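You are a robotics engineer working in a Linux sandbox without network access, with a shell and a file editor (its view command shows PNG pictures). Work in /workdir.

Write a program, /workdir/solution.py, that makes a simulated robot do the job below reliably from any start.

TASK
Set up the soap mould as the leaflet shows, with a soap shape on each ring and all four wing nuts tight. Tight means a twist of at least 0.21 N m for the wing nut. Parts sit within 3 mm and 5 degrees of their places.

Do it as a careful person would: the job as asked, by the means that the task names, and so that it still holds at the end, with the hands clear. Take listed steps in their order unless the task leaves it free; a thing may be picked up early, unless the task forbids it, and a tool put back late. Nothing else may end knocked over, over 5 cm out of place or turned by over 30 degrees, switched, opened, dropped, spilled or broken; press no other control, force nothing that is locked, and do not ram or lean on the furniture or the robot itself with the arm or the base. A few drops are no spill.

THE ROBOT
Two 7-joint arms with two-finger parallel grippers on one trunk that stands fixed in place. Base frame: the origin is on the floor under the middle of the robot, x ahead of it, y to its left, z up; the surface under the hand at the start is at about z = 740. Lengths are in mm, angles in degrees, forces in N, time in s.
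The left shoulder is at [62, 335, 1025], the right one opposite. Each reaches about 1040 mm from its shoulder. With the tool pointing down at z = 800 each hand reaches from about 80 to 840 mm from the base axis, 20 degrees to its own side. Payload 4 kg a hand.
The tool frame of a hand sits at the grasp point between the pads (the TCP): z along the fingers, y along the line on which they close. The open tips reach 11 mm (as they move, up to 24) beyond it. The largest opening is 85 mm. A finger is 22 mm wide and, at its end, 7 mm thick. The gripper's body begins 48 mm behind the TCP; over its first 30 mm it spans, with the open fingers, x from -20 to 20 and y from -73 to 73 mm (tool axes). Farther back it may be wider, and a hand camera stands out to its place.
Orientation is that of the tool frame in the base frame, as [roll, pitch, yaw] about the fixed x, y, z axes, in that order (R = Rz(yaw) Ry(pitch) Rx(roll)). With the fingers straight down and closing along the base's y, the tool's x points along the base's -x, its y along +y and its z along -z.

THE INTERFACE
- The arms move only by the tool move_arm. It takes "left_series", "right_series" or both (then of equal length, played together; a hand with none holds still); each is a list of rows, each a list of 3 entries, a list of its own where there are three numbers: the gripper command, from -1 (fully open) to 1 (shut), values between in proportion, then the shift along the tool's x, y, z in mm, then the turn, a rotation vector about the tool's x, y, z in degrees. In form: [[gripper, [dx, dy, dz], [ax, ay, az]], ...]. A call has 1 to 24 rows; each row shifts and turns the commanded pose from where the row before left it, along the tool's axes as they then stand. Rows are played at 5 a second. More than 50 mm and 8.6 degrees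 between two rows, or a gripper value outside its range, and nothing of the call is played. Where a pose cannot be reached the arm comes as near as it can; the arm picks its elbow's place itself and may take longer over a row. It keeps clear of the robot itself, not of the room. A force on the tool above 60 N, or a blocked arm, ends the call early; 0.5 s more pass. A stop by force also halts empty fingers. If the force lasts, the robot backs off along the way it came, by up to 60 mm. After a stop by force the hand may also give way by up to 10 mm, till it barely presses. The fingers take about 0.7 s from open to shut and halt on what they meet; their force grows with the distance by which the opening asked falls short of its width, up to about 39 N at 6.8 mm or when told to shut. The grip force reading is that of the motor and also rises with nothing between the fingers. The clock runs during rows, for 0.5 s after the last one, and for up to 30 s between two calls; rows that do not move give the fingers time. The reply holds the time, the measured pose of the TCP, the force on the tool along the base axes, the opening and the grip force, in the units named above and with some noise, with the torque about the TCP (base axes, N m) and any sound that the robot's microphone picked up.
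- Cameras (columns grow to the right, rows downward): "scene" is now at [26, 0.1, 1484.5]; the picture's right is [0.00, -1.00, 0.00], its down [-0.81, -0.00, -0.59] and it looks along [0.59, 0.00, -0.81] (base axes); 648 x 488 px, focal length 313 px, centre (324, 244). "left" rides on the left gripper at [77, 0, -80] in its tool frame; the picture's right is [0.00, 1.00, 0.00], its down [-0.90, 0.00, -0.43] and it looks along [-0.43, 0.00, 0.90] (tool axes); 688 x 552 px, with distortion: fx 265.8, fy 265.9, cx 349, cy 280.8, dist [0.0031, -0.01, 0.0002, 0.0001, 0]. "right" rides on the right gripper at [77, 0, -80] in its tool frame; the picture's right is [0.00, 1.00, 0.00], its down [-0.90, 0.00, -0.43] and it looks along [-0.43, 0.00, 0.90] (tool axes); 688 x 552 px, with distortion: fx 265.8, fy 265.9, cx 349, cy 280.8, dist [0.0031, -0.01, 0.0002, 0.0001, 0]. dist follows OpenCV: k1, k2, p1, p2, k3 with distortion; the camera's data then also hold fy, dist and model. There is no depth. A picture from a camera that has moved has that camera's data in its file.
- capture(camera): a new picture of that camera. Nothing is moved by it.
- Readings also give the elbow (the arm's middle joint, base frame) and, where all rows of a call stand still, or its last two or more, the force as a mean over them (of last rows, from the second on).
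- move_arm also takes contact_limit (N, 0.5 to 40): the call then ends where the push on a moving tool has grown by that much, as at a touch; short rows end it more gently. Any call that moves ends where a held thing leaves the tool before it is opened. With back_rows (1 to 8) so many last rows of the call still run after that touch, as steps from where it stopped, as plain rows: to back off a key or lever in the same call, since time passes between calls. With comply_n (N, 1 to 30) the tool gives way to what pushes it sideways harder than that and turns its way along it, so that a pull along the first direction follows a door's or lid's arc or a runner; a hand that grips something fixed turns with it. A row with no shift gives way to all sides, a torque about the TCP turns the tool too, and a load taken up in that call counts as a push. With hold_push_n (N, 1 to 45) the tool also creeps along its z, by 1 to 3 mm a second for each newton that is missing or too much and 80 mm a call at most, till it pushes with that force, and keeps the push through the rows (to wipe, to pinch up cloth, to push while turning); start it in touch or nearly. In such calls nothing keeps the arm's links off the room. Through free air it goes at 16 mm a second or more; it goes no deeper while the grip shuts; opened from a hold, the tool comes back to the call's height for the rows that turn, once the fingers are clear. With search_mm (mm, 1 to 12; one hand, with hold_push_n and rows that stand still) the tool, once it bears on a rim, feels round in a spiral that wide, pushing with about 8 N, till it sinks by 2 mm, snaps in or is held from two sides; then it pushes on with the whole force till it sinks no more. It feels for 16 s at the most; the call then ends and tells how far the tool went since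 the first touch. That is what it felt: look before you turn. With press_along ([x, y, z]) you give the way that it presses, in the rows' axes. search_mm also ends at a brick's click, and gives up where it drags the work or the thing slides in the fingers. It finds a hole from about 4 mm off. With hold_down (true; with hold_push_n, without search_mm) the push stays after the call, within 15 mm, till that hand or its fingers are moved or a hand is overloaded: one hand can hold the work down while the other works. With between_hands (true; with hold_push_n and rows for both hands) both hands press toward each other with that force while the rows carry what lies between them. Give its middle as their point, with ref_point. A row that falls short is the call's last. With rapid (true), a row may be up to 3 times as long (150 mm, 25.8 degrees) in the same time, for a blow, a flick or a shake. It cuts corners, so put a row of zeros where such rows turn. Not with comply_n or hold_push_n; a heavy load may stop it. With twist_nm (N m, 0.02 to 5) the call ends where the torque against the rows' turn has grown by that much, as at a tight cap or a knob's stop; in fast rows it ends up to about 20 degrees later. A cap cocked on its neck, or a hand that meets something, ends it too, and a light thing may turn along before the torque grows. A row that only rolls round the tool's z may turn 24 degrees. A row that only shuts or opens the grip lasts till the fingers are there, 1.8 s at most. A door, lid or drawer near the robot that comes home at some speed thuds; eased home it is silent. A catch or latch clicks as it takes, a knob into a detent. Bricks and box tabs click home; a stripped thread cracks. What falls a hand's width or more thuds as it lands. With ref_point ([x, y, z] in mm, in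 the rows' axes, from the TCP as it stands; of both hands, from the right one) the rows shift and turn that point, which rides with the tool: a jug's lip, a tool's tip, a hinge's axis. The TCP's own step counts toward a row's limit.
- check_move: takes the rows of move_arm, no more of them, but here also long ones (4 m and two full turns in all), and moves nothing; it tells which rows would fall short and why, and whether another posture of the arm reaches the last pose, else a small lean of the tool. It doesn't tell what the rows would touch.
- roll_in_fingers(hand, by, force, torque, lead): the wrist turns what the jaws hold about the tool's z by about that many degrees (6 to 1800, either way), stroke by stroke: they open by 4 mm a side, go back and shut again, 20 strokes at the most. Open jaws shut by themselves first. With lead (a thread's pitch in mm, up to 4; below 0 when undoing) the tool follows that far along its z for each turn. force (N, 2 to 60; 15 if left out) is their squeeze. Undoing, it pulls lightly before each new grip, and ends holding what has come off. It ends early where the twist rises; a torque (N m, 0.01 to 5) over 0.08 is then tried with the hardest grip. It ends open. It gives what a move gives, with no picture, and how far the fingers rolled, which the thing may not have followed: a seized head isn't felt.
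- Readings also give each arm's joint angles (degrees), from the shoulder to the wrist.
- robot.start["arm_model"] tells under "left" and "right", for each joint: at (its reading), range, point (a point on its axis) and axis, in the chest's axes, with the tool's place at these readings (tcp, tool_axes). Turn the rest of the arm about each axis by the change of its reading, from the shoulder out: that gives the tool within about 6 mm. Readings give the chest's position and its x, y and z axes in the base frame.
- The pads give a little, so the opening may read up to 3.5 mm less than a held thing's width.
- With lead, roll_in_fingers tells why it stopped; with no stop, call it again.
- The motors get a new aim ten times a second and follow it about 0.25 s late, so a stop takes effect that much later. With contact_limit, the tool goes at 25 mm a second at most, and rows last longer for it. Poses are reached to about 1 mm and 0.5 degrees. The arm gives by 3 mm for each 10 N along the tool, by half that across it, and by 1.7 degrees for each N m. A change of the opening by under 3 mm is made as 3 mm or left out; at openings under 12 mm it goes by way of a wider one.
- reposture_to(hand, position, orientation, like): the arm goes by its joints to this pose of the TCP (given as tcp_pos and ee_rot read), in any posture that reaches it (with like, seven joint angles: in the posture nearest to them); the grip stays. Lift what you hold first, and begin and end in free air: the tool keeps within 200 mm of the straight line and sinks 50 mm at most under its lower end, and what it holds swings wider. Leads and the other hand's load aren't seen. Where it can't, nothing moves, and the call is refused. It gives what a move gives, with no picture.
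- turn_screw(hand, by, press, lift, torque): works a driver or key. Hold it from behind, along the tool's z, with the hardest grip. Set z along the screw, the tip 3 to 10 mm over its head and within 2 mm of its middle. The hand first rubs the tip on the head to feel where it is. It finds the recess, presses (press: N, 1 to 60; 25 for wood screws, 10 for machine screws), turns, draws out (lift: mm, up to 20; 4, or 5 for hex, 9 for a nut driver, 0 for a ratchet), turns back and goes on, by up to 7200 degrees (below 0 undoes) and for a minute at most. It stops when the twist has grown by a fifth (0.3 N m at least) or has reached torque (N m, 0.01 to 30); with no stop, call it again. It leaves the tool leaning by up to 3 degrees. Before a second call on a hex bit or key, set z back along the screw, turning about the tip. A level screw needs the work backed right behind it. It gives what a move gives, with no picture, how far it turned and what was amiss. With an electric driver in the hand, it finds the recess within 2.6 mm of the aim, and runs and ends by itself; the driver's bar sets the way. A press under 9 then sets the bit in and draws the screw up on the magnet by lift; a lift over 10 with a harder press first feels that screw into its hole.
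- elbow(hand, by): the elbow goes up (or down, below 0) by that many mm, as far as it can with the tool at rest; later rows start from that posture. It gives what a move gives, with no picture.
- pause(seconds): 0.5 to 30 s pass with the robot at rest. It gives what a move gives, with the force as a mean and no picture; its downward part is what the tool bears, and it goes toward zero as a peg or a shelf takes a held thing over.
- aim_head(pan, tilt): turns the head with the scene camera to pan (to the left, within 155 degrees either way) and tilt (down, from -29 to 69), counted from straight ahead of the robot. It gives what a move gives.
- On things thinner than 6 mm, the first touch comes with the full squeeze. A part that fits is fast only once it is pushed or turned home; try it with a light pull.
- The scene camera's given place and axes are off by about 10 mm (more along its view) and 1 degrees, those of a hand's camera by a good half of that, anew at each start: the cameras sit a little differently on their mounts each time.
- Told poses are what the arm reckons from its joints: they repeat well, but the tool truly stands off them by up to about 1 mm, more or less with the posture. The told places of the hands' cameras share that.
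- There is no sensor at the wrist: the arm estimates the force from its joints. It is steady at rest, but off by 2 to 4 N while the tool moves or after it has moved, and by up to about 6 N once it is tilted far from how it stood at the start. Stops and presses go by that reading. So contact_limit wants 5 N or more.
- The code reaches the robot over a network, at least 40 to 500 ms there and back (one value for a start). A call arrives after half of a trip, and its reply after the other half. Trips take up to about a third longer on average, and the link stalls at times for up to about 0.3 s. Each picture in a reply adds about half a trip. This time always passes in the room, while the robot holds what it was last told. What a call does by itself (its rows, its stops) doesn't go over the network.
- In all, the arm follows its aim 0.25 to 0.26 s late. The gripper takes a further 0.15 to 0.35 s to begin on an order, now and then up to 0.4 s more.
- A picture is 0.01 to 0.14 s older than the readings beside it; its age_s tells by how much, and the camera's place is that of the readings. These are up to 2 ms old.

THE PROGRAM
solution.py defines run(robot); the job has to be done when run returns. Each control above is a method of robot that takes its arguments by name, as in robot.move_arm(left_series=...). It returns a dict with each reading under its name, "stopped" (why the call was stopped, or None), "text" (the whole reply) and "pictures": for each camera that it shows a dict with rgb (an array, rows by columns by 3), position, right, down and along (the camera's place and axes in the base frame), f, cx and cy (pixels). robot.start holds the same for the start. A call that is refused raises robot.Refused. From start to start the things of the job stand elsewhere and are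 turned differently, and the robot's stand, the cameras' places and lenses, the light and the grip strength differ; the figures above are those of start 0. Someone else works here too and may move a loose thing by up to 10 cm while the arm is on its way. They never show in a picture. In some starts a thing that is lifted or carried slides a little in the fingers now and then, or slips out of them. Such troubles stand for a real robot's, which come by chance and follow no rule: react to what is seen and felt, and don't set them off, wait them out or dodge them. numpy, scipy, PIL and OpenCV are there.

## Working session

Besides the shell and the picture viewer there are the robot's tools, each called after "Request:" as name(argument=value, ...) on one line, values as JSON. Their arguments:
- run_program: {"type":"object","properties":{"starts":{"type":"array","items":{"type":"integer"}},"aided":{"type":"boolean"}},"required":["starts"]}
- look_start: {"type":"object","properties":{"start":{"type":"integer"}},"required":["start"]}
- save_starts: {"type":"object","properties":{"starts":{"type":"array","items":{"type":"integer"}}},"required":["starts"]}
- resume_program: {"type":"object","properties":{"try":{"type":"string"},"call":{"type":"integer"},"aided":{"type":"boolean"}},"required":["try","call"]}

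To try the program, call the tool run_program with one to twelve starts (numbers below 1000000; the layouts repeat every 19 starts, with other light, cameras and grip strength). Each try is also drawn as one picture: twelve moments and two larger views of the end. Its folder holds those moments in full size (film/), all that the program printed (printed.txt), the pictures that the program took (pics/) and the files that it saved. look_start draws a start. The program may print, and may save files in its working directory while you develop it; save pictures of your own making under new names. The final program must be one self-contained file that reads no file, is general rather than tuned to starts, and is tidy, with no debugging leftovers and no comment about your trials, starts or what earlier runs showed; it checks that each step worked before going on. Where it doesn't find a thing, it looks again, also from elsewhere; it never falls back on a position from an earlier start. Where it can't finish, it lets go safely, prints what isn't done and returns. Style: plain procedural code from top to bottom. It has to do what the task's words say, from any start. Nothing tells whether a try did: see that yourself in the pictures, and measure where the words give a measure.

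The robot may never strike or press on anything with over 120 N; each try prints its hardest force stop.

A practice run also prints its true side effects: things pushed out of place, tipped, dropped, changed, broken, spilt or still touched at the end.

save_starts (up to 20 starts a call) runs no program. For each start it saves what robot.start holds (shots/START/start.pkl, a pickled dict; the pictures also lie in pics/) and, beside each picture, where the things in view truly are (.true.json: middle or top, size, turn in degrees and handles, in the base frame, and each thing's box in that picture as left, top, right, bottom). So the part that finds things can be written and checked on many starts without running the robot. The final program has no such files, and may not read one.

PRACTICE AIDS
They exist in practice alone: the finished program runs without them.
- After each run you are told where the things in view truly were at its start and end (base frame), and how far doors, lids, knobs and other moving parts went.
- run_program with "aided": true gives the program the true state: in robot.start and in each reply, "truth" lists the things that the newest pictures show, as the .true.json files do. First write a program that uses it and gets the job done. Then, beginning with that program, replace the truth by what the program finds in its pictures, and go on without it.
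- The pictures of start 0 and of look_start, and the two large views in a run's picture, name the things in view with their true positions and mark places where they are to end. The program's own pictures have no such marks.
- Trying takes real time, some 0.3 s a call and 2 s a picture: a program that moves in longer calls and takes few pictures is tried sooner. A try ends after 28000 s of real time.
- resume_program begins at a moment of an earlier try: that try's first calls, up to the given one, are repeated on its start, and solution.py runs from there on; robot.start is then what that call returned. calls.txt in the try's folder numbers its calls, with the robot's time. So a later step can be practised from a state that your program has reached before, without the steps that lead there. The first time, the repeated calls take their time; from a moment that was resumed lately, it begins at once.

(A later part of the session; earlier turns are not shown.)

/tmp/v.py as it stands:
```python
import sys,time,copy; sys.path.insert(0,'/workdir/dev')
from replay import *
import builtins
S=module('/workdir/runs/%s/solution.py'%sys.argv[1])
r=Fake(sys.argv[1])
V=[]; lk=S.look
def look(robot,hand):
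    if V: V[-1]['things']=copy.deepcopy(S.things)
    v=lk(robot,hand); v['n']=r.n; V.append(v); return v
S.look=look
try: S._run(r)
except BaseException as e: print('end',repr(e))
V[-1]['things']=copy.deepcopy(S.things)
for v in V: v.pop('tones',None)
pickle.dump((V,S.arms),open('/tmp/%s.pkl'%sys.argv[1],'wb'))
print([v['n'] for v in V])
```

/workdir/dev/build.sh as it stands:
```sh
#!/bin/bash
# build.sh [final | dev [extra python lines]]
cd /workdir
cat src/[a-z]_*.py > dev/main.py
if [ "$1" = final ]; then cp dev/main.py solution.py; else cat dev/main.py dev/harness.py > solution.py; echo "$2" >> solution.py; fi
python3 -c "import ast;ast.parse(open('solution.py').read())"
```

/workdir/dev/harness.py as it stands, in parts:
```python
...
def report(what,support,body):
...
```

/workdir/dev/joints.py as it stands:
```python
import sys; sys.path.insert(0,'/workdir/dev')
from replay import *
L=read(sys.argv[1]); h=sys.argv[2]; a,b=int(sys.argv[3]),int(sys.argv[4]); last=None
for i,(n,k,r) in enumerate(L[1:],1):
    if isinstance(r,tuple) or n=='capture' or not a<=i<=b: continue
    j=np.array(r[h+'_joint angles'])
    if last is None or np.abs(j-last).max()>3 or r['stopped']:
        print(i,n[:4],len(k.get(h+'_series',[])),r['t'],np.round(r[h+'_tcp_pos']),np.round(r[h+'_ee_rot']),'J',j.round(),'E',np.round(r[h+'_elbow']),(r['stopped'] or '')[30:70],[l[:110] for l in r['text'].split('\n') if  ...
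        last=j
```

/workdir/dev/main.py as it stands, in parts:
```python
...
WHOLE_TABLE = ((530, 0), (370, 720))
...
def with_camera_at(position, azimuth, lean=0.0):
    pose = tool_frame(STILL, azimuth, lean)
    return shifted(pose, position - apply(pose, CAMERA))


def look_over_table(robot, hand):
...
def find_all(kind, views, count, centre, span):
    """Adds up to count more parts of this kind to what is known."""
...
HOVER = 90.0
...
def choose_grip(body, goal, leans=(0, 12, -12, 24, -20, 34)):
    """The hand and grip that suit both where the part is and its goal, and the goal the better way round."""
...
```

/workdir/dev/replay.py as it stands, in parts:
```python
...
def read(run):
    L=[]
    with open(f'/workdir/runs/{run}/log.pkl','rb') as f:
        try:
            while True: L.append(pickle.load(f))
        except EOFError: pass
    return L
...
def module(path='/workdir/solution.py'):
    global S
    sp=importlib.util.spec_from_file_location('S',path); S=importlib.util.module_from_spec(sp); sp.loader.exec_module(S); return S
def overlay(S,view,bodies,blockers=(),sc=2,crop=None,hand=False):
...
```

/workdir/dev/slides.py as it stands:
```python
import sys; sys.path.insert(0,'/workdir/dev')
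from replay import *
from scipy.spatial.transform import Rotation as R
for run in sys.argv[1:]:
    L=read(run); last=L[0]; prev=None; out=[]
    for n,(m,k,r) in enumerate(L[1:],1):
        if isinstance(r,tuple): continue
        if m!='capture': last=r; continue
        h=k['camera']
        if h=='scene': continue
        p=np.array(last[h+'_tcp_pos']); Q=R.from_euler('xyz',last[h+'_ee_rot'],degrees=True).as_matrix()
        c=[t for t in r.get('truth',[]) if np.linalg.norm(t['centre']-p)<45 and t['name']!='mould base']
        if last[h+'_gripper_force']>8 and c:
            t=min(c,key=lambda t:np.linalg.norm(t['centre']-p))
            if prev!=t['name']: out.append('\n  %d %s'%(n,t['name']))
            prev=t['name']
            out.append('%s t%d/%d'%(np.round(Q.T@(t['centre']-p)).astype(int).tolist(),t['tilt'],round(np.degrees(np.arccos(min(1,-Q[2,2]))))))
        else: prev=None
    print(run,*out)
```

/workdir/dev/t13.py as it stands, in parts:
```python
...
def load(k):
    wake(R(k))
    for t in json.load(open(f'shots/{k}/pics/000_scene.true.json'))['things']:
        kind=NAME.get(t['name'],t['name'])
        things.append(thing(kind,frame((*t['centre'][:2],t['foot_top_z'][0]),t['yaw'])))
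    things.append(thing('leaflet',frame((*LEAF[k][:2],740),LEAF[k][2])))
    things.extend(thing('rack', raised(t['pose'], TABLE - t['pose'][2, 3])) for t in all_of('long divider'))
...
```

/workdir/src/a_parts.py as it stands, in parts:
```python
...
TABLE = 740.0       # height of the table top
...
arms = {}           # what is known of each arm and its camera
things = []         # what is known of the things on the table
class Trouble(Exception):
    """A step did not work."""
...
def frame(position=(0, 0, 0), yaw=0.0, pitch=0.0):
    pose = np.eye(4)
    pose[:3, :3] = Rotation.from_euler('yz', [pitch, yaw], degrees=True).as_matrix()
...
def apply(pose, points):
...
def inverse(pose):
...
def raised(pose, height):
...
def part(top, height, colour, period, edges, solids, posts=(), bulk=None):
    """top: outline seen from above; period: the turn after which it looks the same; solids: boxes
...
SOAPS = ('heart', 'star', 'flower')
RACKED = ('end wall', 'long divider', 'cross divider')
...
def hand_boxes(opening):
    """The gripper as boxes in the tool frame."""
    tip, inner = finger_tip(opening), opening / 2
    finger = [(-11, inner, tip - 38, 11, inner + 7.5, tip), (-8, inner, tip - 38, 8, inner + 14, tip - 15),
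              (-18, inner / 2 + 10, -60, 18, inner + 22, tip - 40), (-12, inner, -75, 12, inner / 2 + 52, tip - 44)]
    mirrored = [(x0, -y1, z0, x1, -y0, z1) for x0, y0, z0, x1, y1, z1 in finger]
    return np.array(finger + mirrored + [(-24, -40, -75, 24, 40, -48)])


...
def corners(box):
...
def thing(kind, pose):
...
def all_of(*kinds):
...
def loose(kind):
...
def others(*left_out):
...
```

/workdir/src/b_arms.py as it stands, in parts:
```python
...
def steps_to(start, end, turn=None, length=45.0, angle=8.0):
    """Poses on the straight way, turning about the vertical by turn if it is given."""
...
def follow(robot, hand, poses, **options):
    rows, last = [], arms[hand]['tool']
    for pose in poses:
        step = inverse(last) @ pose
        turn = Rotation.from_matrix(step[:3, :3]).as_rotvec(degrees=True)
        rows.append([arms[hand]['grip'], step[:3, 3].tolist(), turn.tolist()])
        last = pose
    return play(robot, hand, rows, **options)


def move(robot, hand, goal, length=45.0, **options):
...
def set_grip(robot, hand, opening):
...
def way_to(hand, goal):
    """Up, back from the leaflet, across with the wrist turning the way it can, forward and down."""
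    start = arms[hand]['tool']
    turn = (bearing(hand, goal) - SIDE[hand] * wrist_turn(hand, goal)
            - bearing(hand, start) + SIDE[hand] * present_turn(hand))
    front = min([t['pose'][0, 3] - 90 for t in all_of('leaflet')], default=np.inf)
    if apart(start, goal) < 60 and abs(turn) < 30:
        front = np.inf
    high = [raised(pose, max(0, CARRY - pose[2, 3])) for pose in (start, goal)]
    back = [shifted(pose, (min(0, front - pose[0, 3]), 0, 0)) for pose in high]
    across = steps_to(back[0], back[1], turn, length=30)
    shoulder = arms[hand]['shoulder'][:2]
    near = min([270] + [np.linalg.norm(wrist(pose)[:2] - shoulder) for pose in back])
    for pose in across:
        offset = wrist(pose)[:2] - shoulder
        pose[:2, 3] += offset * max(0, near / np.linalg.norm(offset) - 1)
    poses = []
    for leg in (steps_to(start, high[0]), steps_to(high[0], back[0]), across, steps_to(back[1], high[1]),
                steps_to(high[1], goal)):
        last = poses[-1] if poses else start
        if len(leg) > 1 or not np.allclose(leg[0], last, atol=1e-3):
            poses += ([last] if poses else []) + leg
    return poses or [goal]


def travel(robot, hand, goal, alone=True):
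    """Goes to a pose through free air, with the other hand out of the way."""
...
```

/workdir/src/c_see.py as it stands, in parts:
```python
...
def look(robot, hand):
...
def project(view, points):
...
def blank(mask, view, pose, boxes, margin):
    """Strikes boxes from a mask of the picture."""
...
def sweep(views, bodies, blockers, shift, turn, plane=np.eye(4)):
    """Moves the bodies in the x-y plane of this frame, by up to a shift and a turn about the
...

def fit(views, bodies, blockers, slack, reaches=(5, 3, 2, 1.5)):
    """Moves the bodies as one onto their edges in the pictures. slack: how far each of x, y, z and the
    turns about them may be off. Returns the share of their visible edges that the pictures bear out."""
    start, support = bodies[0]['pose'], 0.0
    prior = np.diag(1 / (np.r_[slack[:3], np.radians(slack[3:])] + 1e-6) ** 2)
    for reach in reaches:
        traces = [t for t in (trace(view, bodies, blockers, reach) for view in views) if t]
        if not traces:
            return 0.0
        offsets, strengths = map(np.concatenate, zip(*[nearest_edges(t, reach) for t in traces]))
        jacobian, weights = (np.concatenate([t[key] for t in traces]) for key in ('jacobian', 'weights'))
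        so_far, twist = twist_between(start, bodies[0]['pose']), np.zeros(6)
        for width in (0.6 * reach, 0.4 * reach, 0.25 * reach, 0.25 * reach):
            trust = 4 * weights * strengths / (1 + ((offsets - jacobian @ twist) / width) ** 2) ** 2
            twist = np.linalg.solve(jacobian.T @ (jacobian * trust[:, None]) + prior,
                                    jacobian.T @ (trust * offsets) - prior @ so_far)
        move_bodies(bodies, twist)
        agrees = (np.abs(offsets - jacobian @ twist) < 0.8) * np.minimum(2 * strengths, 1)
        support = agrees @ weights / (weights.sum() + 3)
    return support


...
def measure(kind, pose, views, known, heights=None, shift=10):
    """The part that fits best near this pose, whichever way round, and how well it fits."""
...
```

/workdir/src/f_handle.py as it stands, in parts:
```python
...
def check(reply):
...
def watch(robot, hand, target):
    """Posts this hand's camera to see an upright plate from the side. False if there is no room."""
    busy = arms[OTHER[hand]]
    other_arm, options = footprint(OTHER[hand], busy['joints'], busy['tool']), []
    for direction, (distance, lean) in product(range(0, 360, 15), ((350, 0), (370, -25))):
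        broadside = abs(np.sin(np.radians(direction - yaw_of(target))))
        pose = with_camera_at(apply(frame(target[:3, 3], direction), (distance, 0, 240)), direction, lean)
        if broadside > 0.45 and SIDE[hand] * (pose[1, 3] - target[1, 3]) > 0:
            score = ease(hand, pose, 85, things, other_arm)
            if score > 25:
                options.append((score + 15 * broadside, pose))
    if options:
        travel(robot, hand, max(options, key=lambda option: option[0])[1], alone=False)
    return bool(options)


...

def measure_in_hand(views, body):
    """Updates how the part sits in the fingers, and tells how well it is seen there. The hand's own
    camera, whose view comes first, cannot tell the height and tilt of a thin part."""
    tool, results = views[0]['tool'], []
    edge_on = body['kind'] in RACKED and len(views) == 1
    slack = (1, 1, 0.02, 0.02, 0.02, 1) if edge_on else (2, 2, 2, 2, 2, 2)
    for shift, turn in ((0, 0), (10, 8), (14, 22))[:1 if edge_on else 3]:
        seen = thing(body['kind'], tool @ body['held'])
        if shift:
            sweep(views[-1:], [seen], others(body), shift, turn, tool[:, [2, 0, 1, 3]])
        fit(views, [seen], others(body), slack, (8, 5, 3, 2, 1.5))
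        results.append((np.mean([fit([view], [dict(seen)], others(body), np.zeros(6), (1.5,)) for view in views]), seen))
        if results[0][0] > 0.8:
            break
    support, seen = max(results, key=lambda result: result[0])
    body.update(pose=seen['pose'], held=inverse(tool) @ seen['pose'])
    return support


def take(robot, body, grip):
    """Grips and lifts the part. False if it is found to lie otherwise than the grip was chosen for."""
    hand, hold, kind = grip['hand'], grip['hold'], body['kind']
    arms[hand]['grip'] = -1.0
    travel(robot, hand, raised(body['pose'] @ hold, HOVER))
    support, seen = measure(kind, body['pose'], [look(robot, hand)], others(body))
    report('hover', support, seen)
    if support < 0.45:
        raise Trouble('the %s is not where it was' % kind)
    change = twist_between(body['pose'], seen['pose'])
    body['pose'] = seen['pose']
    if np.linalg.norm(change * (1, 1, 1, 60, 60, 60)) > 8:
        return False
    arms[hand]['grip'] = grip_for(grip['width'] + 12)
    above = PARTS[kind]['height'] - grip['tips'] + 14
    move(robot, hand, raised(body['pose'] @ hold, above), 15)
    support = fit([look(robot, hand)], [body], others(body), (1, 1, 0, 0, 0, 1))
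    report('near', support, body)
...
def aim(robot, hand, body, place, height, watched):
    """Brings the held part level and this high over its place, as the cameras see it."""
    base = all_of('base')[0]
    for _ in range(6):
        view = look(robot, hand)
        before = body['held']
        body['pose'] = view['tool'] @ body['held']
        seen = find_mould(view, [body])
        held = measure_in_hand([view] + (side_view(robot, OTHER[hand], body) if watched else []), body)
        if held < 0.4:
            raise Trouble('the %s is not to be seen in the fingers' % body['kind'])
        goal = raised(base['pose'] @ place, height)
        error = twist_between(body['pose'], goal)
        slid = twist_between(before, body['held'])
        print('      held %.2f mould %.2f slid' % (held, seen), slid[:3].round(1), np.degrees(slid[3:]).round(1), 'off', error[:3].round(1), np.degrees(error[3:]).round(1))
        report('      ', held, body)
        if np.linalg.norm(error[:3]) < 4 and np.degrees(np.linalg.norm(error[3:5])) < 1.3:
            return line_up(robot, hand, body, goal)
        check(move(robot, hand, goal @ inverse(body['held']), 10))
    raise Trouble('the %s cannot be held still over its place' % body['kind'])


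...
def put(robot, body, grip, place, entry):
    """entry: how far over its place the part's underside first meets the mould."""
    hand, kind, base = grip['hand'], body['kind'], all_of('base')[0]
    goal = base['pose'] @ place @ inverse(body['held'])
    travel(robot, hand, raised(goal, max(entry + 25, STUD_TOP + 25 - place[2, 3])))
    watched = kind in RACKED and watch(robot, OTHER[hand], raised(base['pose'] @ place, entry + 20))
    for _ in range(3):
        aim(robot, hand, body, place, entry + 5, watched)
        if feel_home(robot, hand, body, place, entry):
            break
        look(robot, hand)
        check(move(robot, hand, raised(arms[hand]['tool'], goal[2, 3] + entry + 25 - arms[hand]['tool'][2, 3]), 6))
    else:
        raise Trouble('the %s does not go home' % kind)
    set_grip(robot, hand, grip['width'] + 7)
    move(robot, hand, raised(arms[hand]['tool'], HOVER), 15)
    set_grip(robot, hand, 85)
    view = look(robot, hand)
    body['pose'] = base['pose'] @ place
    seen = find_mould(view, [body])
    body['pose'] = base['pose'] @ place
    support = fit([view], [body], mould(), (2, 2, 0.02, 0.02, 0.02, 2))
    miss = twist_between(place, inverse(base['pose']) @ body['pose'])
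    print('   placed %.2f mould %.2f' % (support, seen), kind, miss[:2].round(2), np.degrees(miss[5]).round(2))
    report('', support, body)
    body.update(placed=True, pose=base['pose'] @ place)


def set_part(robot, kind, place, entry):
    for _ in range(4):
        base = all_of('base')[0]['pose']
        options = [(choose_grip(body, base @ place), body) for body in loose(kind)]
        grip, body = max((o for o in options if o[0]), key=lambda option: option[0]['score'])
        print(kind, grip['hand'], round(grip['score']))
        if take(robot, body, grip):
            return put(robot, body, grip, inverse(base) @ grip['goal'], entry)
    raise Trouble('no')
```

Request:
run_program(starts=[10,13,5], aided=true)

```text
start 10: the program crashed; ended at 430 s after 204 calls; force stops 0; side effects: sm end1 is still touched; picture: runs/013_start10/film.png
truly, at the start (base frame, mm): mould base middle [525.0, -34.0, 781.0], turned -91.0 degrees; long divider middle [397.0, -286.0, 768.0], turned -86.0 degrees; long wall middle [334.0, 303.0, 760.0], turned -91.0 degrees; end wall middle [431.0, -283.0, 768.0], turned -86.0 degrees; cross divider middle [333.0, -291.0, 768.0], turned -86.0 degrees; clamp bar middle [455.0, 294.0, 746.0], turned 97.0 degrees; long wall middle [390.0, 276.0, 760.0], turned 88.0 degrees; end wall middle [468.0, -280.0, 768.0], turned -86.0 degrees; cross divider middle [365.0, -288.0, 768.0], turned -86.0 degrees; clamp bar middle [524.0, 254.0, 746.0], turned -86.0 degrees; soap heart middle [613.0, -424.0, 752.0], turned 121.0 degrees; soap star middle [357.0, -462.0, 752.0], turned 162.0 degrees; soap flower middle [739.0, -410.0, 752.0], turned 97.0 degrees; soap flower middle [531.0, -261.0, 752.0],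 turned -154.0 degrees; soap star middle [461.0, -419.0, 752.0], turned 50.0 degrees; soap heart middle [543.0, -366.0, 752.0], turned -87.0 degrees
truly, at the end (base frame, mm): mould base middle [525.0, -34.0, 781.0], turned -91.0 degrees; long divider middle [397.0, -286.0, 768.0], turned -86.0 degrees; long wall middle [435.0, -31.0, 778.0], turned -91.0 degrees; end wall middle [431.0, -283.0, 768.0], turned -86.0 degrees; cross divider middle [333.0, -291.0, 768.0], turned -86.0 degrees; clamp bar middle [455.0, 294.0, 746.0], turned 97.0 degrees; long wall middle [615.0, -36.0, 778.0], turned 89.0 degrees; end wall middle [528.0, 63.0, 843.0], turned 179.0 degrees; cross divider middle [365.0, -288.0, 768.0], turned -86.0 degrees; clamp bar middle [524.0, 254.0, 746.0], turned -86.0 degrees; soap heart middle [613.0, -424.0, 752.0], turned 121.0 degrees; soap flower middle [739.0, -410.0, 752.0], turned 97.0 degrees; soap flower middle [531.0, -261.0, 752.0], turned -154.0 degrees; soap heart middle [543.0, -366.0, 752.0], turned -87.0 degrees; wing nut middle [331.0, 56.0, 749.0], turned -131.0 degrees; wing nut middle [765.0, 170.0, 749.0], turned 46.0 degrees
2.2 -0.5] -0.3 tilt 0.3/4
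      line up 2 [-0.15 -0.04 -0.43] -0.01
      lowered to 38.4 [-1.8  0.4  1.7] [-0.23 -0.44  0.01]
      wiggle 1.5 [ 0.7 -0.1 -0.8] False [-1.7  0.1  8.2] [-0.19 -0.39 -0.07]
      lowered to 37.8 [-1.2 -0.4  0.3] [-0.19 -0.34 -0.07]
      wiggle 1.5 [-0.2 -1.2 -0.1] False [-1.6 -0.5  8.1] [-0.12 -0.19 -0.04]
      lowered to 37.9 [-0.9 -0.6  0.7] [-0.12 -0.2   0.05]
      wiggle 2.2 [ 0.1  0.4 -0.2] False [-1.3 -1.6  8.8] [-0.2  -0.16  0.08]
      lowered to 37.9 [-0.9 -0.3  1.8] [-0.14 -0.27  0.07]
      wiggle 3 [ 0.1 -0.5 -0.3] False [-1.9 -2.   9.4] [-0.28 -0.18  0.04]
      lowered to 37.8 [-0.9 -0.4  0.8] [-0.19 -0.19  0.07]
      side view 0.89 [-1.6  1.7  1.1]
      held 0.44 mould 0.73 slid [ 0.4 -0.1  0.6] [-0.1  0.7  0.3] off [ -0.3   1.6 -16.6] [0.4 0.4 0.5]
             end wall 0.44 err [-0.6 -1.3 -1.5] -0.1 tilt 0.6/4
      side view 0.90 [-1.6  2.3  1.4]
      held 0.81 mould 0.74 slid [ 0.3  0.4 -0.7] [ 0.  -0.3 -0.4] off [-0.2 -0.2 -0.6] [-0.1 -0.3 -0.9]
             end wall 0.81 err [ 0.4 -2.3 -0.7] 0.3 tilt 0.3/5
      line up 5 [ 0.51  0.09 -0.53] -0.16
      lowered to 38.4 [-0.1  0.6  0.5] [-0.1  -0.12 -0.05]
      wiggle 1.5 [ 1.8 -0.2 -1.2] False [-2.4 -0.4  9.5] [-0.18 -0.25 -0.12]
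      lowered to 37.3 [-0.8  0.6  1.9] [-0.22 -0.03 -0.09]
      wiggle 1.5 [0. 1. 0.] False [ 0.4  0.  10. ] [-0.22 -0.05 -0.14]
      lowered to 37.7 [1.7 1.6 0.6] [-0.2  -0.05 -0.18]
      wiggle 2.2 [-0.1 -1.1 -0.4] False [-0.8 -1.   9.2] [-0.24  0.   -0.2 ]
      lowered to 37.6 [-0.3  0.4  1.2] [-0.14  0.02 -0.17]
      wiggle 3 [-0.8 -1.  -7.1] False [-1.1 -1.4 -0.5] [-0.43 -0.14  0.17]
      lowered to 23.0 [ 0.1  0.  -1.2] [-0.38 -0.08  0.19]
Traceback (most recent call last):
  File "solution.py", line 1253, in run
    _run(_Rec(robot,REPLAY,NCALL))
    ~~~~^^^^^^^^^^^^^^^^^^^^^^^^^^
  File "solution.py", line 1205, in run
    set_part(robot, 'end wall', frame((x, 0, FLOOR), yaw), 40)
    ~~~~~~~~^^^^^^^^^^^^^^^^^^^^^^^^^^^^^^^^^^^^^^^^^^^^^^^^^^
  File "solution.py", line 1194, in set_part
    return put(robot, body, grip, inverse(base) @ grip['goal'], entry)
  File "solution.py", line 1172, in put
    raise Trouble('the %s does not go home' % kind)
<run_path>.Trouble: the end wall does not go home

start 13: the program crashed; ended at 214 s after 119 calls; force stops 0; side effects: none; picture: runs/013_start13/film.png
truly, at the start (base frame, mm): mould base middle [494.0, -76.0, 781.0], turned -170.0 degrees; long divider middle [438.0, -351.0, 768.0], turned -95.0 degrees; long wall middle [362.0, 365.0, 760.0], turned 85.0 degrees; end wall middle [472.0, -353.0, 768.0], turned -95.0 degrees; cross divider middle [375.0, -345.0, 768.0], turned -95.0 degrees; clamp bar middle [512.0, 259.0, 746.0], turned -84.0 degrees; long wall middle [452.0, 289.0, 760.0], turned 89.0 degrees; end wall middle [651.0, -322.0, 760.0], turned 89.0 degrees; cross divider middle [406.0, -348.0, 768.0], turned -95.0 degrees; clamp bar middle [575.0, 219.0, 746.0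], turned -93.0 degrees; soap heart middle [745.0, -350.0, 752.0], turned -171.0 degrees; soap star middle [608.0, -476.0, 752.0], turned 101.0 degrees; soap flower middle [607.0, -268.0, 752.0], turned 30.0 degrees; soap flower middle [581.0, -368.0, 752.0], turned -19.0 degrees; soap star middle [733.0, -408.0, 752.0], turned 39.0 degrees; soap heart middle [717.0, -254.0, 752.0], turned -89.0 degrees
truly, at the end (base frame, mm): mould base middle [494.0, -76.0, 781.0], turned -170.0 degrees; long divider middle [438.0, -351.0, 768.0], turned -95.0 degrees; long wall middle [478.0, 12.0, 778.0], turned -170.0 degrees; end wall middle [472.0, -353.0, 768.0], turned -95.0 degrees; cross divider middle [375.0, -345.0, 768.0], turned -95.0 degrees; clamp bar middle [512.0, 259.0, 746.0], turned -84.0 degrees; long wall middle [510.0, -165.0, 778.0], turned 10.0 degrees; end wall middle [652.0, -321.0, 760.0], turned 89.0 degrees; cross divider middle [406.0, -348.0, 768.0], turned -95.0 degrees; clamp bar middle [575.0, 219.0, 746.0], turned -93.0 degrees; soap heart middle [745.0, -350.0, 752.0], turned -171.0 degrees; soap star middle [608.0, -476.0, 752.0], turned 101.0 degrees; soap flower middle [607.0, -268.0, 752.0], turned 30.0 degrees; soap flower middle [581.0, -368.0, 752.0], turned -19.0 degrees; soap star middle [733.0, -408.0, 752.0], turned 39.0 degrees; soap heart middle [717.0, -254.0, 752.0], turned -89.0 degrees
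    lowered to -0.2 [0.5 0.3 3.7] [0.22 0.02 0.06]
   placed 0.85 mould 0.93 long wall [-0.34 -0.92] -0.06
       long wall 0.85 err [-1.1  0.4 -0.3] 0.1 tilt 0.0/0
long wall left 134
      hover long wall 0.98 err [-0.4 -0.3  0. ] 0.5 tilt 0.0/0
      near long wall 0.98 err [-0.4 -0.1  0. ] 0.5 tilt 0.0/0
      width 20.0 20.0
      held 0.81 mould 0.91 slid [-0.2 -1.   0.9] [0.6 0.3 0.2] off [  2.1  -0.8 -20. ] [-0.4  0.5  0.3]
             long wall 0.81 err [-1.4  0.4  3.2] -0.1 tilt 0.7/2
      held 0.84 mould 0.91 slid [-0.   0.1  0.1] [-0.  -0.3  0. ] off [0.2 0.3 0.1] [ 0.  -0.3  0.3]
             long wall 0.84 err [-1.3  0.8  3.1] -0.2 tilt 0.3/1
      line up 3 [-0.25 -0.27 -0.12] -0.04
      lowered to 67.1 [-0.4  0.1  6.3] [0.12 0.17 0.09]
      wiggle 1.5 [ -0.9  -0.1 -11.1] False [ 0.4  0.2 -1.3] [ 0.38  0.19 -0.02]
      lowered to 2.4 [-0.9  1.3  2.3] [ 0.03 -0.03  0.08]
   placed 0.96 mould 0.89 long wall [-0.1  -0.61] 0.07
       long wall 0.96 err [0.  0.1 0.1] 0.2 tilt 0.0/0
end wall right 153
      hover end wall 0.93 err [0.9 1.6 0. ] -0.3 tilt 0.0/0
      near end wall 0.82 err [1.  0.8 0. ] -0.4 tilt 0.0/0
      width 12.1 11.4
  # 119 move_arm right {} t 213.5 [652.5, -321.1, 822.1] [-180.0, 0.1, 88.8] w 0.0 F [0.5, -0.6, -0.2] M [0.25, -0.12, -0.02] stopped in row 1 (right hand): the held thing left the tool; the commanded pose is now the measured one []
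Traceback (most recent call last):
  File "solution.py", line 1253, in run
    _run(_Rec(robot,REPLAY,NCALL))
    ~~~~^^^^^^^^^^^^^^^^^^^^^^^^^^
  File "solution.py", line 1205, in run
    set_part(robot, 'end wall', frame((x, 0, FLOOR), yaw), 40)
    ~~~~~~~~^^^^^^^^^^^^^^^^^^^^^^^^^^^^^^^^^^^^^^^^^^^^^^^^^^
  File "solution.py", line 1194, in set_part
    return put(robot, body, grip, inverse(base) @ grip['goal'], entry)
  File "solution.py", line 1163, in put
    travel(robot, hand, raised(goal, max(entry + 25, STUD_TOP + 25 - place[2, 3])))
    ~~~~~~^^^^^^^^^^^^^^^^^^^^^^^^^^^^^^^^^^^^^^^^^^^^^^^^^^^^^^^^^^^^^^^^^^^^^^^^^
  File "solution.py", line 399, in travel
    raise Trouble('the %s hand was %s' % (hand, stopped))
<run_path>.Trouble: the right hand was stopped in row 1 (right hand): the held thing left the tool; the commanded pose is now the measured one

start 5: the program crashed; ended at 214 s after 92 calls; force stops 0; side effects: sm side0 is still touched; picture: runs/013_start5/film.png
truly, at the start (base frame, mm): mould base middle [390.0, 58.0, 781.0], turned -2.0 degrees; long divider middle [321.0, -162.0, 768.0], turned -98.0 degrees; long wall middle [230.0, 379.0, 760.0], turned -88.0 degrees; end wall middle [355.0, -166.0, 768.0], turned -98.0 degrees; cross divider middle [257.0, -153.0, 768.0], turned -98.0 degrees; clamp bar middle [370.0, 435.0, 746.0], turned -89.0 degrees; long wall middle [292.0, 418.0, 760.0], turned 84.0 degrees; end wall middle [392.0, -171.0, 768.0], turned -98.0 degrees; cross divider middle [289.0, -157.0, 768.0], turned -98.0 degrees; clamp bar middle [477.0, 318.0, 746.0], turned -120.0 degrees; soap heart middle [646.0, -192.0, 752.0], turned 24.0 degrees; soap star middle [433.0, -339.0, 752.0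], turned 108.0 degrees; soap flower middle [506.0, -110.0, 752.0], turned -150.0 degrees; soap flower middle [553.0, -321.0, 752.0], turned -148.0 degrees; soap star middle [475.0, -252.0, 752.0], turned -158.0 degrees; soap heart middle [212.0, -14.0, 752.0], turned 66.0 degrees
truly, at the end (base frame, mm): mould base middle [390.0, 58.0, 781.0], turned -2.0 degrees; long divider middle [321.0, -162.0, 768.0], turned -98.0 degrees; long wall middle [230.0, 379.0, 779.0], turned -88.0 degrees; end wall middle [355.0, -166.0, 768.0], turned -98.0 degrees; cross divider middle [257.0, -153.0, 768.0], turned -98.0 degrees; clamp bar middle [370.0, 435.0, 746.0], turned -89.0 degrees; long wall middle [393.0, 148.0, 778.0], turned 178.0 degrees; end wall middle [392.0, -171.0, 768.0], turned -98.0 degrees; cross divider middle [289.0, -157.0, 768.0], turned -98.0 degrees; clamp bar middle [477.0, 318.0, 746.0], turned -120.0 degrees; soap heart middle [646.0, -192.0, 752.0], turned 24.0 degrees; soap star middle [433.0, -339.0, 752.0], turned 108.0 degrees; soap flower middle [506.0, -110.0, 752.0], turned -150.0 degrees; soap flower middle [553.0, -321.0, 752.0], turned -148.0 degrees; soap star middle [475.0, -252.0, 752.0], turned -158.0 degrees; soap heart middle [212.0, -14.0, 752.0], turned 66.0 degrees
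off [  0.    0.1 -19.4] [ 0.1 -0.1 -0. ]
             long wall 0.96 err [0.4 0.5 0.3] 0.4 tilt 0.2/0
      held 0.96 mould 0.97 slid [-0. -0. -0.] [ 0. -0.  0.] off [ 0.1 -0.4 -0.1] [ 0.1 -0.1 -0. ]
             long wall 0.96 err [ 0.1  0.1 -0.1] 0.4 tilt 0.2/0
      line up 4 [ 0.11 -0.31 -0.46] -0.03
      lowered to 62.6 [-0.4  3.2 -2.1] [-0.47 -0.11  0.1 ]
      wiggle 1.5 [ 0.2  0.5 -5.6] False [-3.7  3.3 -3.7] [-0.39 -0.42 -0.08]
      lowered to 0.4 [0.4 3.1 0.7] [-0.5   0.18  0.09]
   placed 0.94 mould 0.91 long wall [-0.7   0.08] -0.16
       long wall 0.94 err [-0.  -0.4 -0.2] 0.1 tilt 0.0/0
long wall left 80
      hover long wall 0.98 err [ 0.1 -0.1  0. ] 0.2 tilt 0.0/0
      near long wall 0.97 err [ 0.1 -0.1  0. ] 0.3 tilt 0.0/0
      width 19.9 20.0
  # 92 move_arm REFUSED row 9 steps farther than a row can; nothing moved
Traceback (most recent call last):
  File "solution.py", line 1253, in run
    _run(_Rec(robot,REPLAY,NCALL))
    ~~~~^^^^^^^^^^^^^^^^^^^^^^^^^^
  File "solution.py", line 1203, in run
    set_part(robot, 'long wall', frame((0, y, FLOOR), yaw), STUD_TOP - FLOOR)
    ~~~~~~~~^^^^^^^^^^^^^^^^^^^^^^^^^^^^^^^^^^^^^^^^^^^^^^^^^^^^^^^^^^^^^^^^^
  File "solution.py", line 1194, in set_part
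    return put(robot, body, grip, inverse(base) @ grip['goal'], entry)
  File "solution.py", line 1163, in put
    travel(robot, hand, raised(goal, max(entry + 25, STUD_TOP + 25 - place[2, 3])))
    ~~~~~~^^^^^^^^^^^^^^^^^^^^^^^^^^^^^^^^^^^^^^^^^^^^^^^^^^^^^^^^^^^^^^^^^^^^^^^^^
  File "solution.py", line 397, in travel
    stopped = follow(robot, hand, way_to(hand, goal))['stopped']
              ~~~~~~^^^^^^^^^^^^^^^^^^^^^^^^^^^^^^^^^
  File "solution.py", line 354, in follow
    return play(robot, hand, rows, **options)
  File "solution.py", line 341, in play
    reply = note(robot.move_arm(**{hand + '_series': rows[first:first + 24]}, **options))
                 ~~~~~~~~~~~~~~^^^^^^^^^^^^^^^^^^^^^^^^^^^^^^^^^^^^^^^^^^^^^^^^^^^^^^^^^
  File "solution.py", line 1243, in call
    if isinstance(rep,tuple): print('  #',self.n,name,'REFUSED',rep[1]); raise self.Refused(rep[1])
                                                                         ^^^^^^^^^^^^^^^^^^^^^^^^^^
Refused: row 9 steps farther than a row can; nothing moved
```

```bash
cd /workdir && python3 dev/slides.py 013_start13 013_start10; grep -v found runs/013_start10/printed.txt | sed -n '26,48p'; python3 /tmp/v.py 013_start10 | tail -1; python3 dev/joints.py 013_start10 left 100 130
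```

```text
013_start13 
  66 long wall [-10, 0, 16] t1/0 [-9, 0, 15] t0/1 
  93 long wall [-9, 0, 20] t2/0 [-9, 0, 20] t1/1
013_start10 
  66 long wall [-10, 0, 16] t1/0 [-10, 0, 16] t0/0 
  91 long wall [-10, -1, 16] t0/0 [-10, 0, 17] t0/0 
  124 end wall [-1, 0, 19] t0/0 
  129 end wall [-1, 0, 19] t1/1 
  134 end wall [-1, 0, 19] t5/5 
  139 end wall [-1, 0, 18] t5/5 
  153 end wall [-1, -1, 18] t3/4 [0, -1, 18] t5/5 
  161 end wall [-1, -1, 19] t4/4 
  176 end wall [-1, 0, 19] t4/4 [-1, 0, 18] t4/4 
  184 end wall [-1, -1, 19] t5/5 
  203 end wall [-2, -1, 18] t4/5
      lowered to 63.5 [-0.5 -1.1 -2. ] [0.14 0.01 0.1 ]
      wiggle 1.5 [-0.3  0.1 -7.7] False [-0.3 -3.  -3.8] [0.14 0.08 0.07]
      lowered to 0.2 [ 0.5 -1.7  1.2] [0.45 0.22 0.07]
   placed 0.93 mould 0.95 long wall [ 0.33 -0.17] 0.0
       long wall 0.93 err [-0.9 -0.3 -0.2] -0.6 tilt 0.0/0
end wall right 150
      hover end wall 0.94 err [ 0.6 -0.9  0. ] 0.3 tilt 0.0/0
      near end wall 0.94 err [ 0.8 -0.2  0. ] 0.3 tilt 0.0/0
      width 12.0 11.4
      side view 0.90 [-1.3 -0.1 -0.4]
      held 0.42 mould 0.90 slid [-1.5 -0.   0.6] [-0.2 -1.2 -0. ] off [ -0.2  -0.9 -43. ] [ 0.2 -1.1  0.2]
             end wall 0.42 err [-0.8  0.2 -0.1] 0.3 tilt 1.1/0
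      side view 0.88 [-1.   0.3 -0.5]
      held 0.79 mould 0.92 slid [-5.6  3.2  1. ] [-4.3  1.1 -0.3] off [5.6 3.3 1.1] [4.6 0.8 0. ]
             end wall 0.79 err [-6.4 -1.6 -1. ] 0.6 tilt 4.7/1
      side view 0.87 [-1.5  0.2 -0.3]
      held 0.79 mould 0.91 slid [ 5.6 -0.1 -0.5] [-0.1 -0.   0.2] off [-5.8  0.1 -0.7] [0.1 0.1 0.1]
             end wall 0.79 err [-0.5 -1.9 -1.1] 0.5 tilt 0.2/5
      side view 0.88 [-1.5  0.2 -0.1]
      held 0.81 mould 0.90 slid [-0.  -0.1  0. ] [-0.  -0.1  0.1] off [-0.  -0.4 -0.1] [0.1 0.  0.2]
             end wall 0.81 err [-0.2 -1.5 -1.1] 0.4 tilt 0.2/5
      line up 1 [-0.04 -0.39  0.44] -0.09
      lowered to 38.7 [-1.  -0.1  0.6] [-0.14 -0.28  0.16]
[7, 10, 13, 16, 19, 22, 25, 30, 33, 36, 39, 42, 45, 48, 51, 56, 59, 66, 69, 78, 81, 84, 91, 94, 108, 113, 116, 124, 126, 129, 131, 134, 136, 139, 141, 153, 156, 158, 161, 163, 176, 179, 181, 184, 186, 203]
100 move 1 222.0 [435. -41. 863.] [-180.    0.  -92.] J [ 26.  44. -32.  84.  26.  59.  27.] E [ 322.  207. 1330.]  []
103 move 24 234.9 [435. -41. 794.] [-180.    0.  -92.] J [ 28.  50. -29.  87.  28.  51.  25.] E [ 343.  185. 1301.]  []
105 move 6 238.6 [435. -41. 883.] [-180.    0.  -91.] J [ 27.  42. -32.  83.  24.  62.  28.] E [ 314.  210. 1338.]  []
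109 move 24 248.3 [ 335.  459. 1024.] [-180.    0.   82.] J [-14.   1.  11. 110.  -0.  69. -56.] E [  69.  338. 1445.]  []
110 move 1 249.4 [ 332.  481. 1030.] [-180.    0.   90.] J [-16.   2.  13. 108.  -0.  70. -60.] E [  73.  340. 1445.]  []
122 move 9 272.5 [528. 335. 978.] [180.  -0.  90.] J [  1.  25.   3.  88.  -1.  68. -88.] E [ 237.  332. 1407.]  []
```

```bash
cd /workdir && cat > /tmp/w.py <<'E'
import sys,time,copy; sys.path.insert(0,'/workdir/dev')
from replay import *
S=module()
V,A=pickle.load(open('/tmp/%s.pkl'%sys.argv[1],'rb')); S.arms.update(A)
ims=[]
for a in sys.argv[2:]:
    n,x,y,w=(list(map(int,a.split(',')))+[130,40,440])[:4]
    v=[v for v in V if v['n']==n][0]
    sc=880//w
    ims.append(cv2.resize(overlay(S,v,[t for t in v['things'] if t['kind'] not in ('leaflet','rack')],sc=sc,crop=(x,y,x+w,y+w),hand=True),(880,880)))
while len(ims)%2: ims.append(ims[0]*0)
cv2.imwrite('/tmp/o.png',np.vstack([np.hstack(ims[i:i+2]) for i in range(0,len(ims),2)]))
E
python3 /tmp/w.py 013_start10 129 131,240,320,220
```

```text
(no output)
```

View /tmp/o.png

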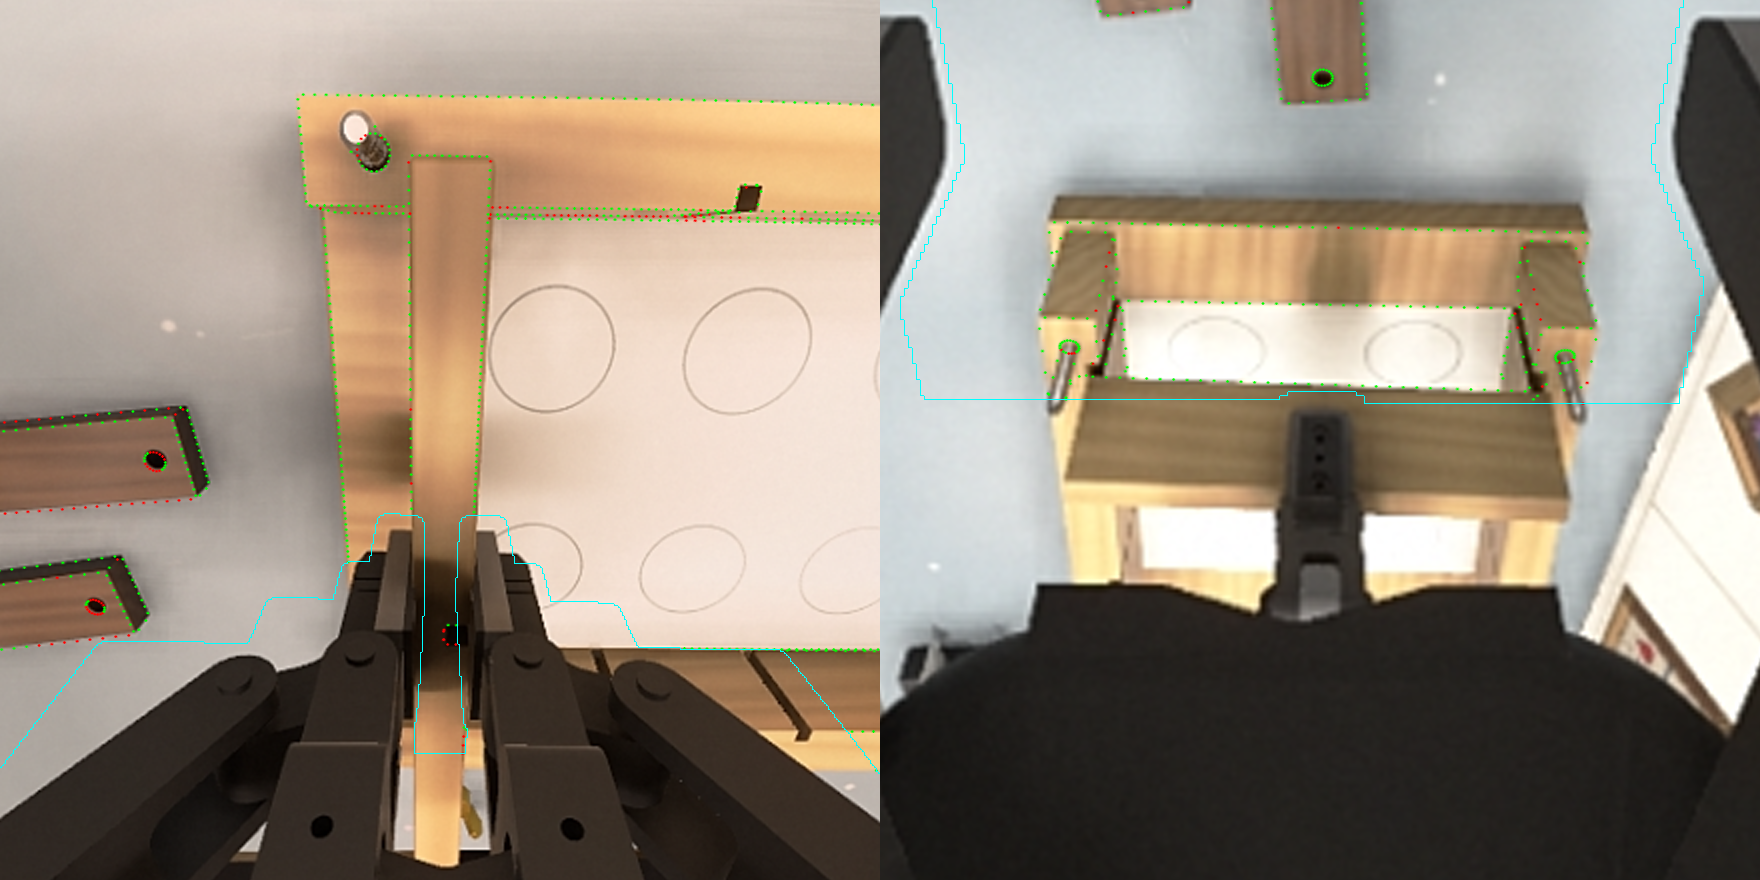

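```bash
cd /workdir && python3 - <<'E'
import sys; sys.path.insert(0,'/workdir/dev')
from replay import *
S=module()
V,A=pickle.load(open('/tmp/013_start10.pkl','rb')); S.arms.update(A)
v=[v for v in V if v['n']==131][0]
print(A['left']['mount'],A['right']['mount'],v['centre'],v['focal'],v['dist'])
for b in S.hand_boxes(85)[[0,1,2,3,8]]:
    m=np.ones((552,688),np.uint8); S.blank(m,v,v['tool'],[b],2); r=np.where(m[:,349]==0)[0]; print(b,r.min() if len(r) else None, S.project(v,S.apply(v['tool'],S.corners(b))).round().tolist())
E
```

```text
[[ -0.    -0.9   -0.44  77.13]
 [  1.    -0.    -0.01   1.96]
 [  0.    -0.44   0.9  -86.12]
 [  0.     0.     0.     1.  ]] [[  0.01  -0.9   -0.43  74.59]
 [  1.     0.01   0.    -1.39]
 [  0.    -0.43   0.9  -85.45]
 [  0.     0.     0.     1.  ]] [349.  280.8] [265.8 265.9] [ 0.   -0.01  0.    0.    0.  ]
[-11.    42.5  -27.72  11.    50.    10.28] None [[469.0, 435.0], [436.0, 358.0], [490.0, 435.0], [452.0, 358.0], [483.0, 389.0], [444.0, 319.0], [507.0, 389.0], [461.0, 319.0]]
[ -8.    42.5  -27.72   8.    56.5   -4.72] None [[470.0, 430.0], [448.0, 378.0], [512.0, 430.0], [482.0, 378.0], [481.0, 396.0], [455.0, 347.0], [525.0, 396.0], [491.0, 347.0]]
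[-18.    31.25 -60.    18.    64.5  -29.72] None [[468.0, 575.0], [435.0, 454.0], [595.0, 568.0], [529.0, 453.0], [507.0, 500.0], [452.0, 377.0], [672.0, 492.0], [567.0, 377.0]]
[-12.    42.5  -75.    12.    73.25 -33.72] None [[552.0, 652.0], [475.0, 455.0], [694.0, 641.0], [569.0, 454.0], [607.0, 617.0], [493.0, 404.0], [788.0, 607.0], [599.0, 403.0]]
[-24. -40. -75.  24.  40. -48.] 417 [[164.0, 662.0], [211.0, 526.0], [522.0, 666.0], [478.0, 527.0], [50.0, 585.0], [160.0, 419.0], [631.0, 592.0], [526.0, 421.0]]
```

```bash
cd /workdir && python3 - <<'E'
p='src/a_parts.py'; s=open(p).read()
s=s.replace("[(-24, -40, -75, 24, 40, -48)]","[(-24, -40, -75, 24, 40, -55)]")
open(p,'w').write(s)

p='src/b_arms.py'; s=open(p).read()
s=s.replace('''    for pose in poses:
        step = inverse(last) @ pose
        turn = Rotation.from_matrix(step[:3, :3]).as_rotvec(degrees=True)
        rows.append([arms[hand]['grip'], step[:3, 3].tolist(), turn.tolist()])
        last = pose
''','''    for goal in poses:
        for pose in steps_to(last, goal, length=48, angle=8.4):
            step = inverse(last) @ pose
            turn = Rotation.from_matrix(step[:3, :3]).as_rotvec(degrees=True)
            rows.append([arms[hand]['grip'], step[:3, 3].tolist(), turn.tolist()])
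            last = pose
''')
s=s.replace("across = steps_to(back[0], back[1], turn, length=30)","across = steps_to(back[0], back[1], turn, length=40)")
open(p,'w').write(s)

p='src/c_see.py'; s=open(p).read()
s=s.replace('''def fit(views, bodies, blockers, slack, reaches=(5, 3, 2, 1.5)):
    """Moves the bodies as one onto their edges in the pictures. slack: how far each of x, y, z and the
    turns about them may be off. Returns the share of their visible edges that the pictures bear out."""
    start, support = bodies[0]['pose'], 0.0
    prior = np.diag(1 / (np.r_[slack[:3], np.radians(slack[3:])] + 1e-6) ** 2)
''','''def fit(views, bodies, blockers, slack, reaches=(5, 3, 2, 1.5), axes=np.eye(4)):
    """Moves the bodies as one onto their edges in the pictures. slack: how far they may be off along and
    about each of the axes. Returns the share of their visible edges that the pictures bear out."""
    start, support, both = bodies[0]['pose'], 0.0, np.kron(np.eye(2), axes[:3, :3])
    prior = both @ np.diag(1 / (np.r_[slack[:3], np.radians(slack[3:])] + 1e-4) ** 2) @ both.T
''')
open(p,'w').write(s)

p='src/f_handle.py'; s=open(p).read()
s=s.replace("((350, 0), (370, -25))","((350, -15), (370, -28))")
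a=s.index("def measure_in_hand("); b=s.index("def take(")
s=s[:a]+'''def measure_in_hand(views, body):
    """Updates how the part sits in the fingers, and tells how well it is seen there. The hand's own
    camera, whose view comes first, cannot tell the height and tilt of a thin part."""
    tool, results = views[0]['tool'], []
    edge_on = body['kind'] in RACKED and len(views) == 1
    slack = (1, 1, 0, 0, 0, 1) if edge_on else (3, 1, 3, 0, 3, 1)
    for shift, turn in ((0, 0), (8, 6), (14, 22))[:1 if edge_on else 3]:
        seen = thing(body['kind'], tool @ body['held'])
        if shift:
            sweep(views[-1:], [seen], others(body), shift, turn, tool[:, [2, 0, 1, 3]])
        fit(views, [seen], others(body), slack, (5, 3, 2, 1.5, 1.5), tool)
        support = np.mean([fit([view], [dict(seen)], others(body), np.zeros(6), (1.5,)) for view in views])
        results.append((support - 0.02 * len(results), seen))
    support, seen = max(results, key=lambda result: result[0])
    body.update(pose=seen['pose'], held=inverse(tool) @ seen['pose'])
    return support


'''+s[b:]
s=s.replace('''        check(move(robot, hand, goal @ inverse(body['held']), 10))
''','''        if move(robot, hand, goal @ inverse(body['held']), 5, contact_limit=10)['stopped']:
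            check(move(robot, hand, raised(arms[hand]['tool'], 10)))
''')
s=s.replace("watched = kind in RACKED and watch(","watched = kind not in SOAPS and watch(")
a=s.index("def set_part(")
s=s[:a]+'''def is_there(body, views):
    """Measures a loose thing afresh. False if it does not show near where it was."""
    support, seen = measure(body['kind'], body['pose'], views, others(body))
    report('check', support, seen)
    body['pose'] = seen['pose']
    return support > 0.6


def look_again(robot, body):
    """Looks for a part that has gone astray, first round its last place, then over the whole table."""
    kind, centre = body['kind'], body['pose'][:2, 3]
    things[:] = others(body)
    hand = 'left' if centre[1] > 0 else 'right'
    views = []
    for aside in (50, -50):
        spot = np.clip(centre + (aside, 30), (400, -230), (620, 600))
        travel(robot, hand, with_camera_at((*spot, TABLE + 350), 90, 5))
        views.append(look(robot, hand))
    if find_all(kind, views, 1, centre, (160, 160)):
        return
    views += look_over_table(robot, 'left') + look_over_table(robot, 'right')
    if not find_all(kind, views, 1, *WHOLE_TABLE):
        raise Trouble('a %s is not to be found' % kind)


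def set_part(robot, kind, place, entry):
    for _ in range(6):
        base = all_of('base')[0]['pose']
        options = [(choose_grip(body, base @ place), body) for body in loose(kind)]
        grip, body = max((o for o in options if o[0]), key=lambda option: option[0]['score'])
        hand = grip['hand']
        print(kind, hand, round(grip['score']))
        try:
            if take(robot, body, grip):
                return put(robot, body, grip, inverse(base) @ grip['goal'], entry)
        except Trouble as trouble:
            print('TROUBLE', trouble)
            if arms[hand]['grip'] == 1 and arms[hand]['width'] > 2:
                raise
            if arms[hand]['grip'] == 1:
                body['pose'] = frame((*arms[hand]['tool'][:2, 3], TABLE))
            move(robot, hand, raised(arms[hand]['tool'], HOVER), 15)
            set_grip(robot, hand, 85)
            look_again(robot, body)
    raise Trouble('no')
'''
s=s.replace("    if support < 0.45:\n        raise Trouble('the %s is not where it was' % kind)\n    change","    if support < 0.6:\n        raise Trouble('the %s is not where it was' % kind)\n    change")
open(p,'w').write(s)
E
dev/build.sh dev
```

```text
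(no output)
```

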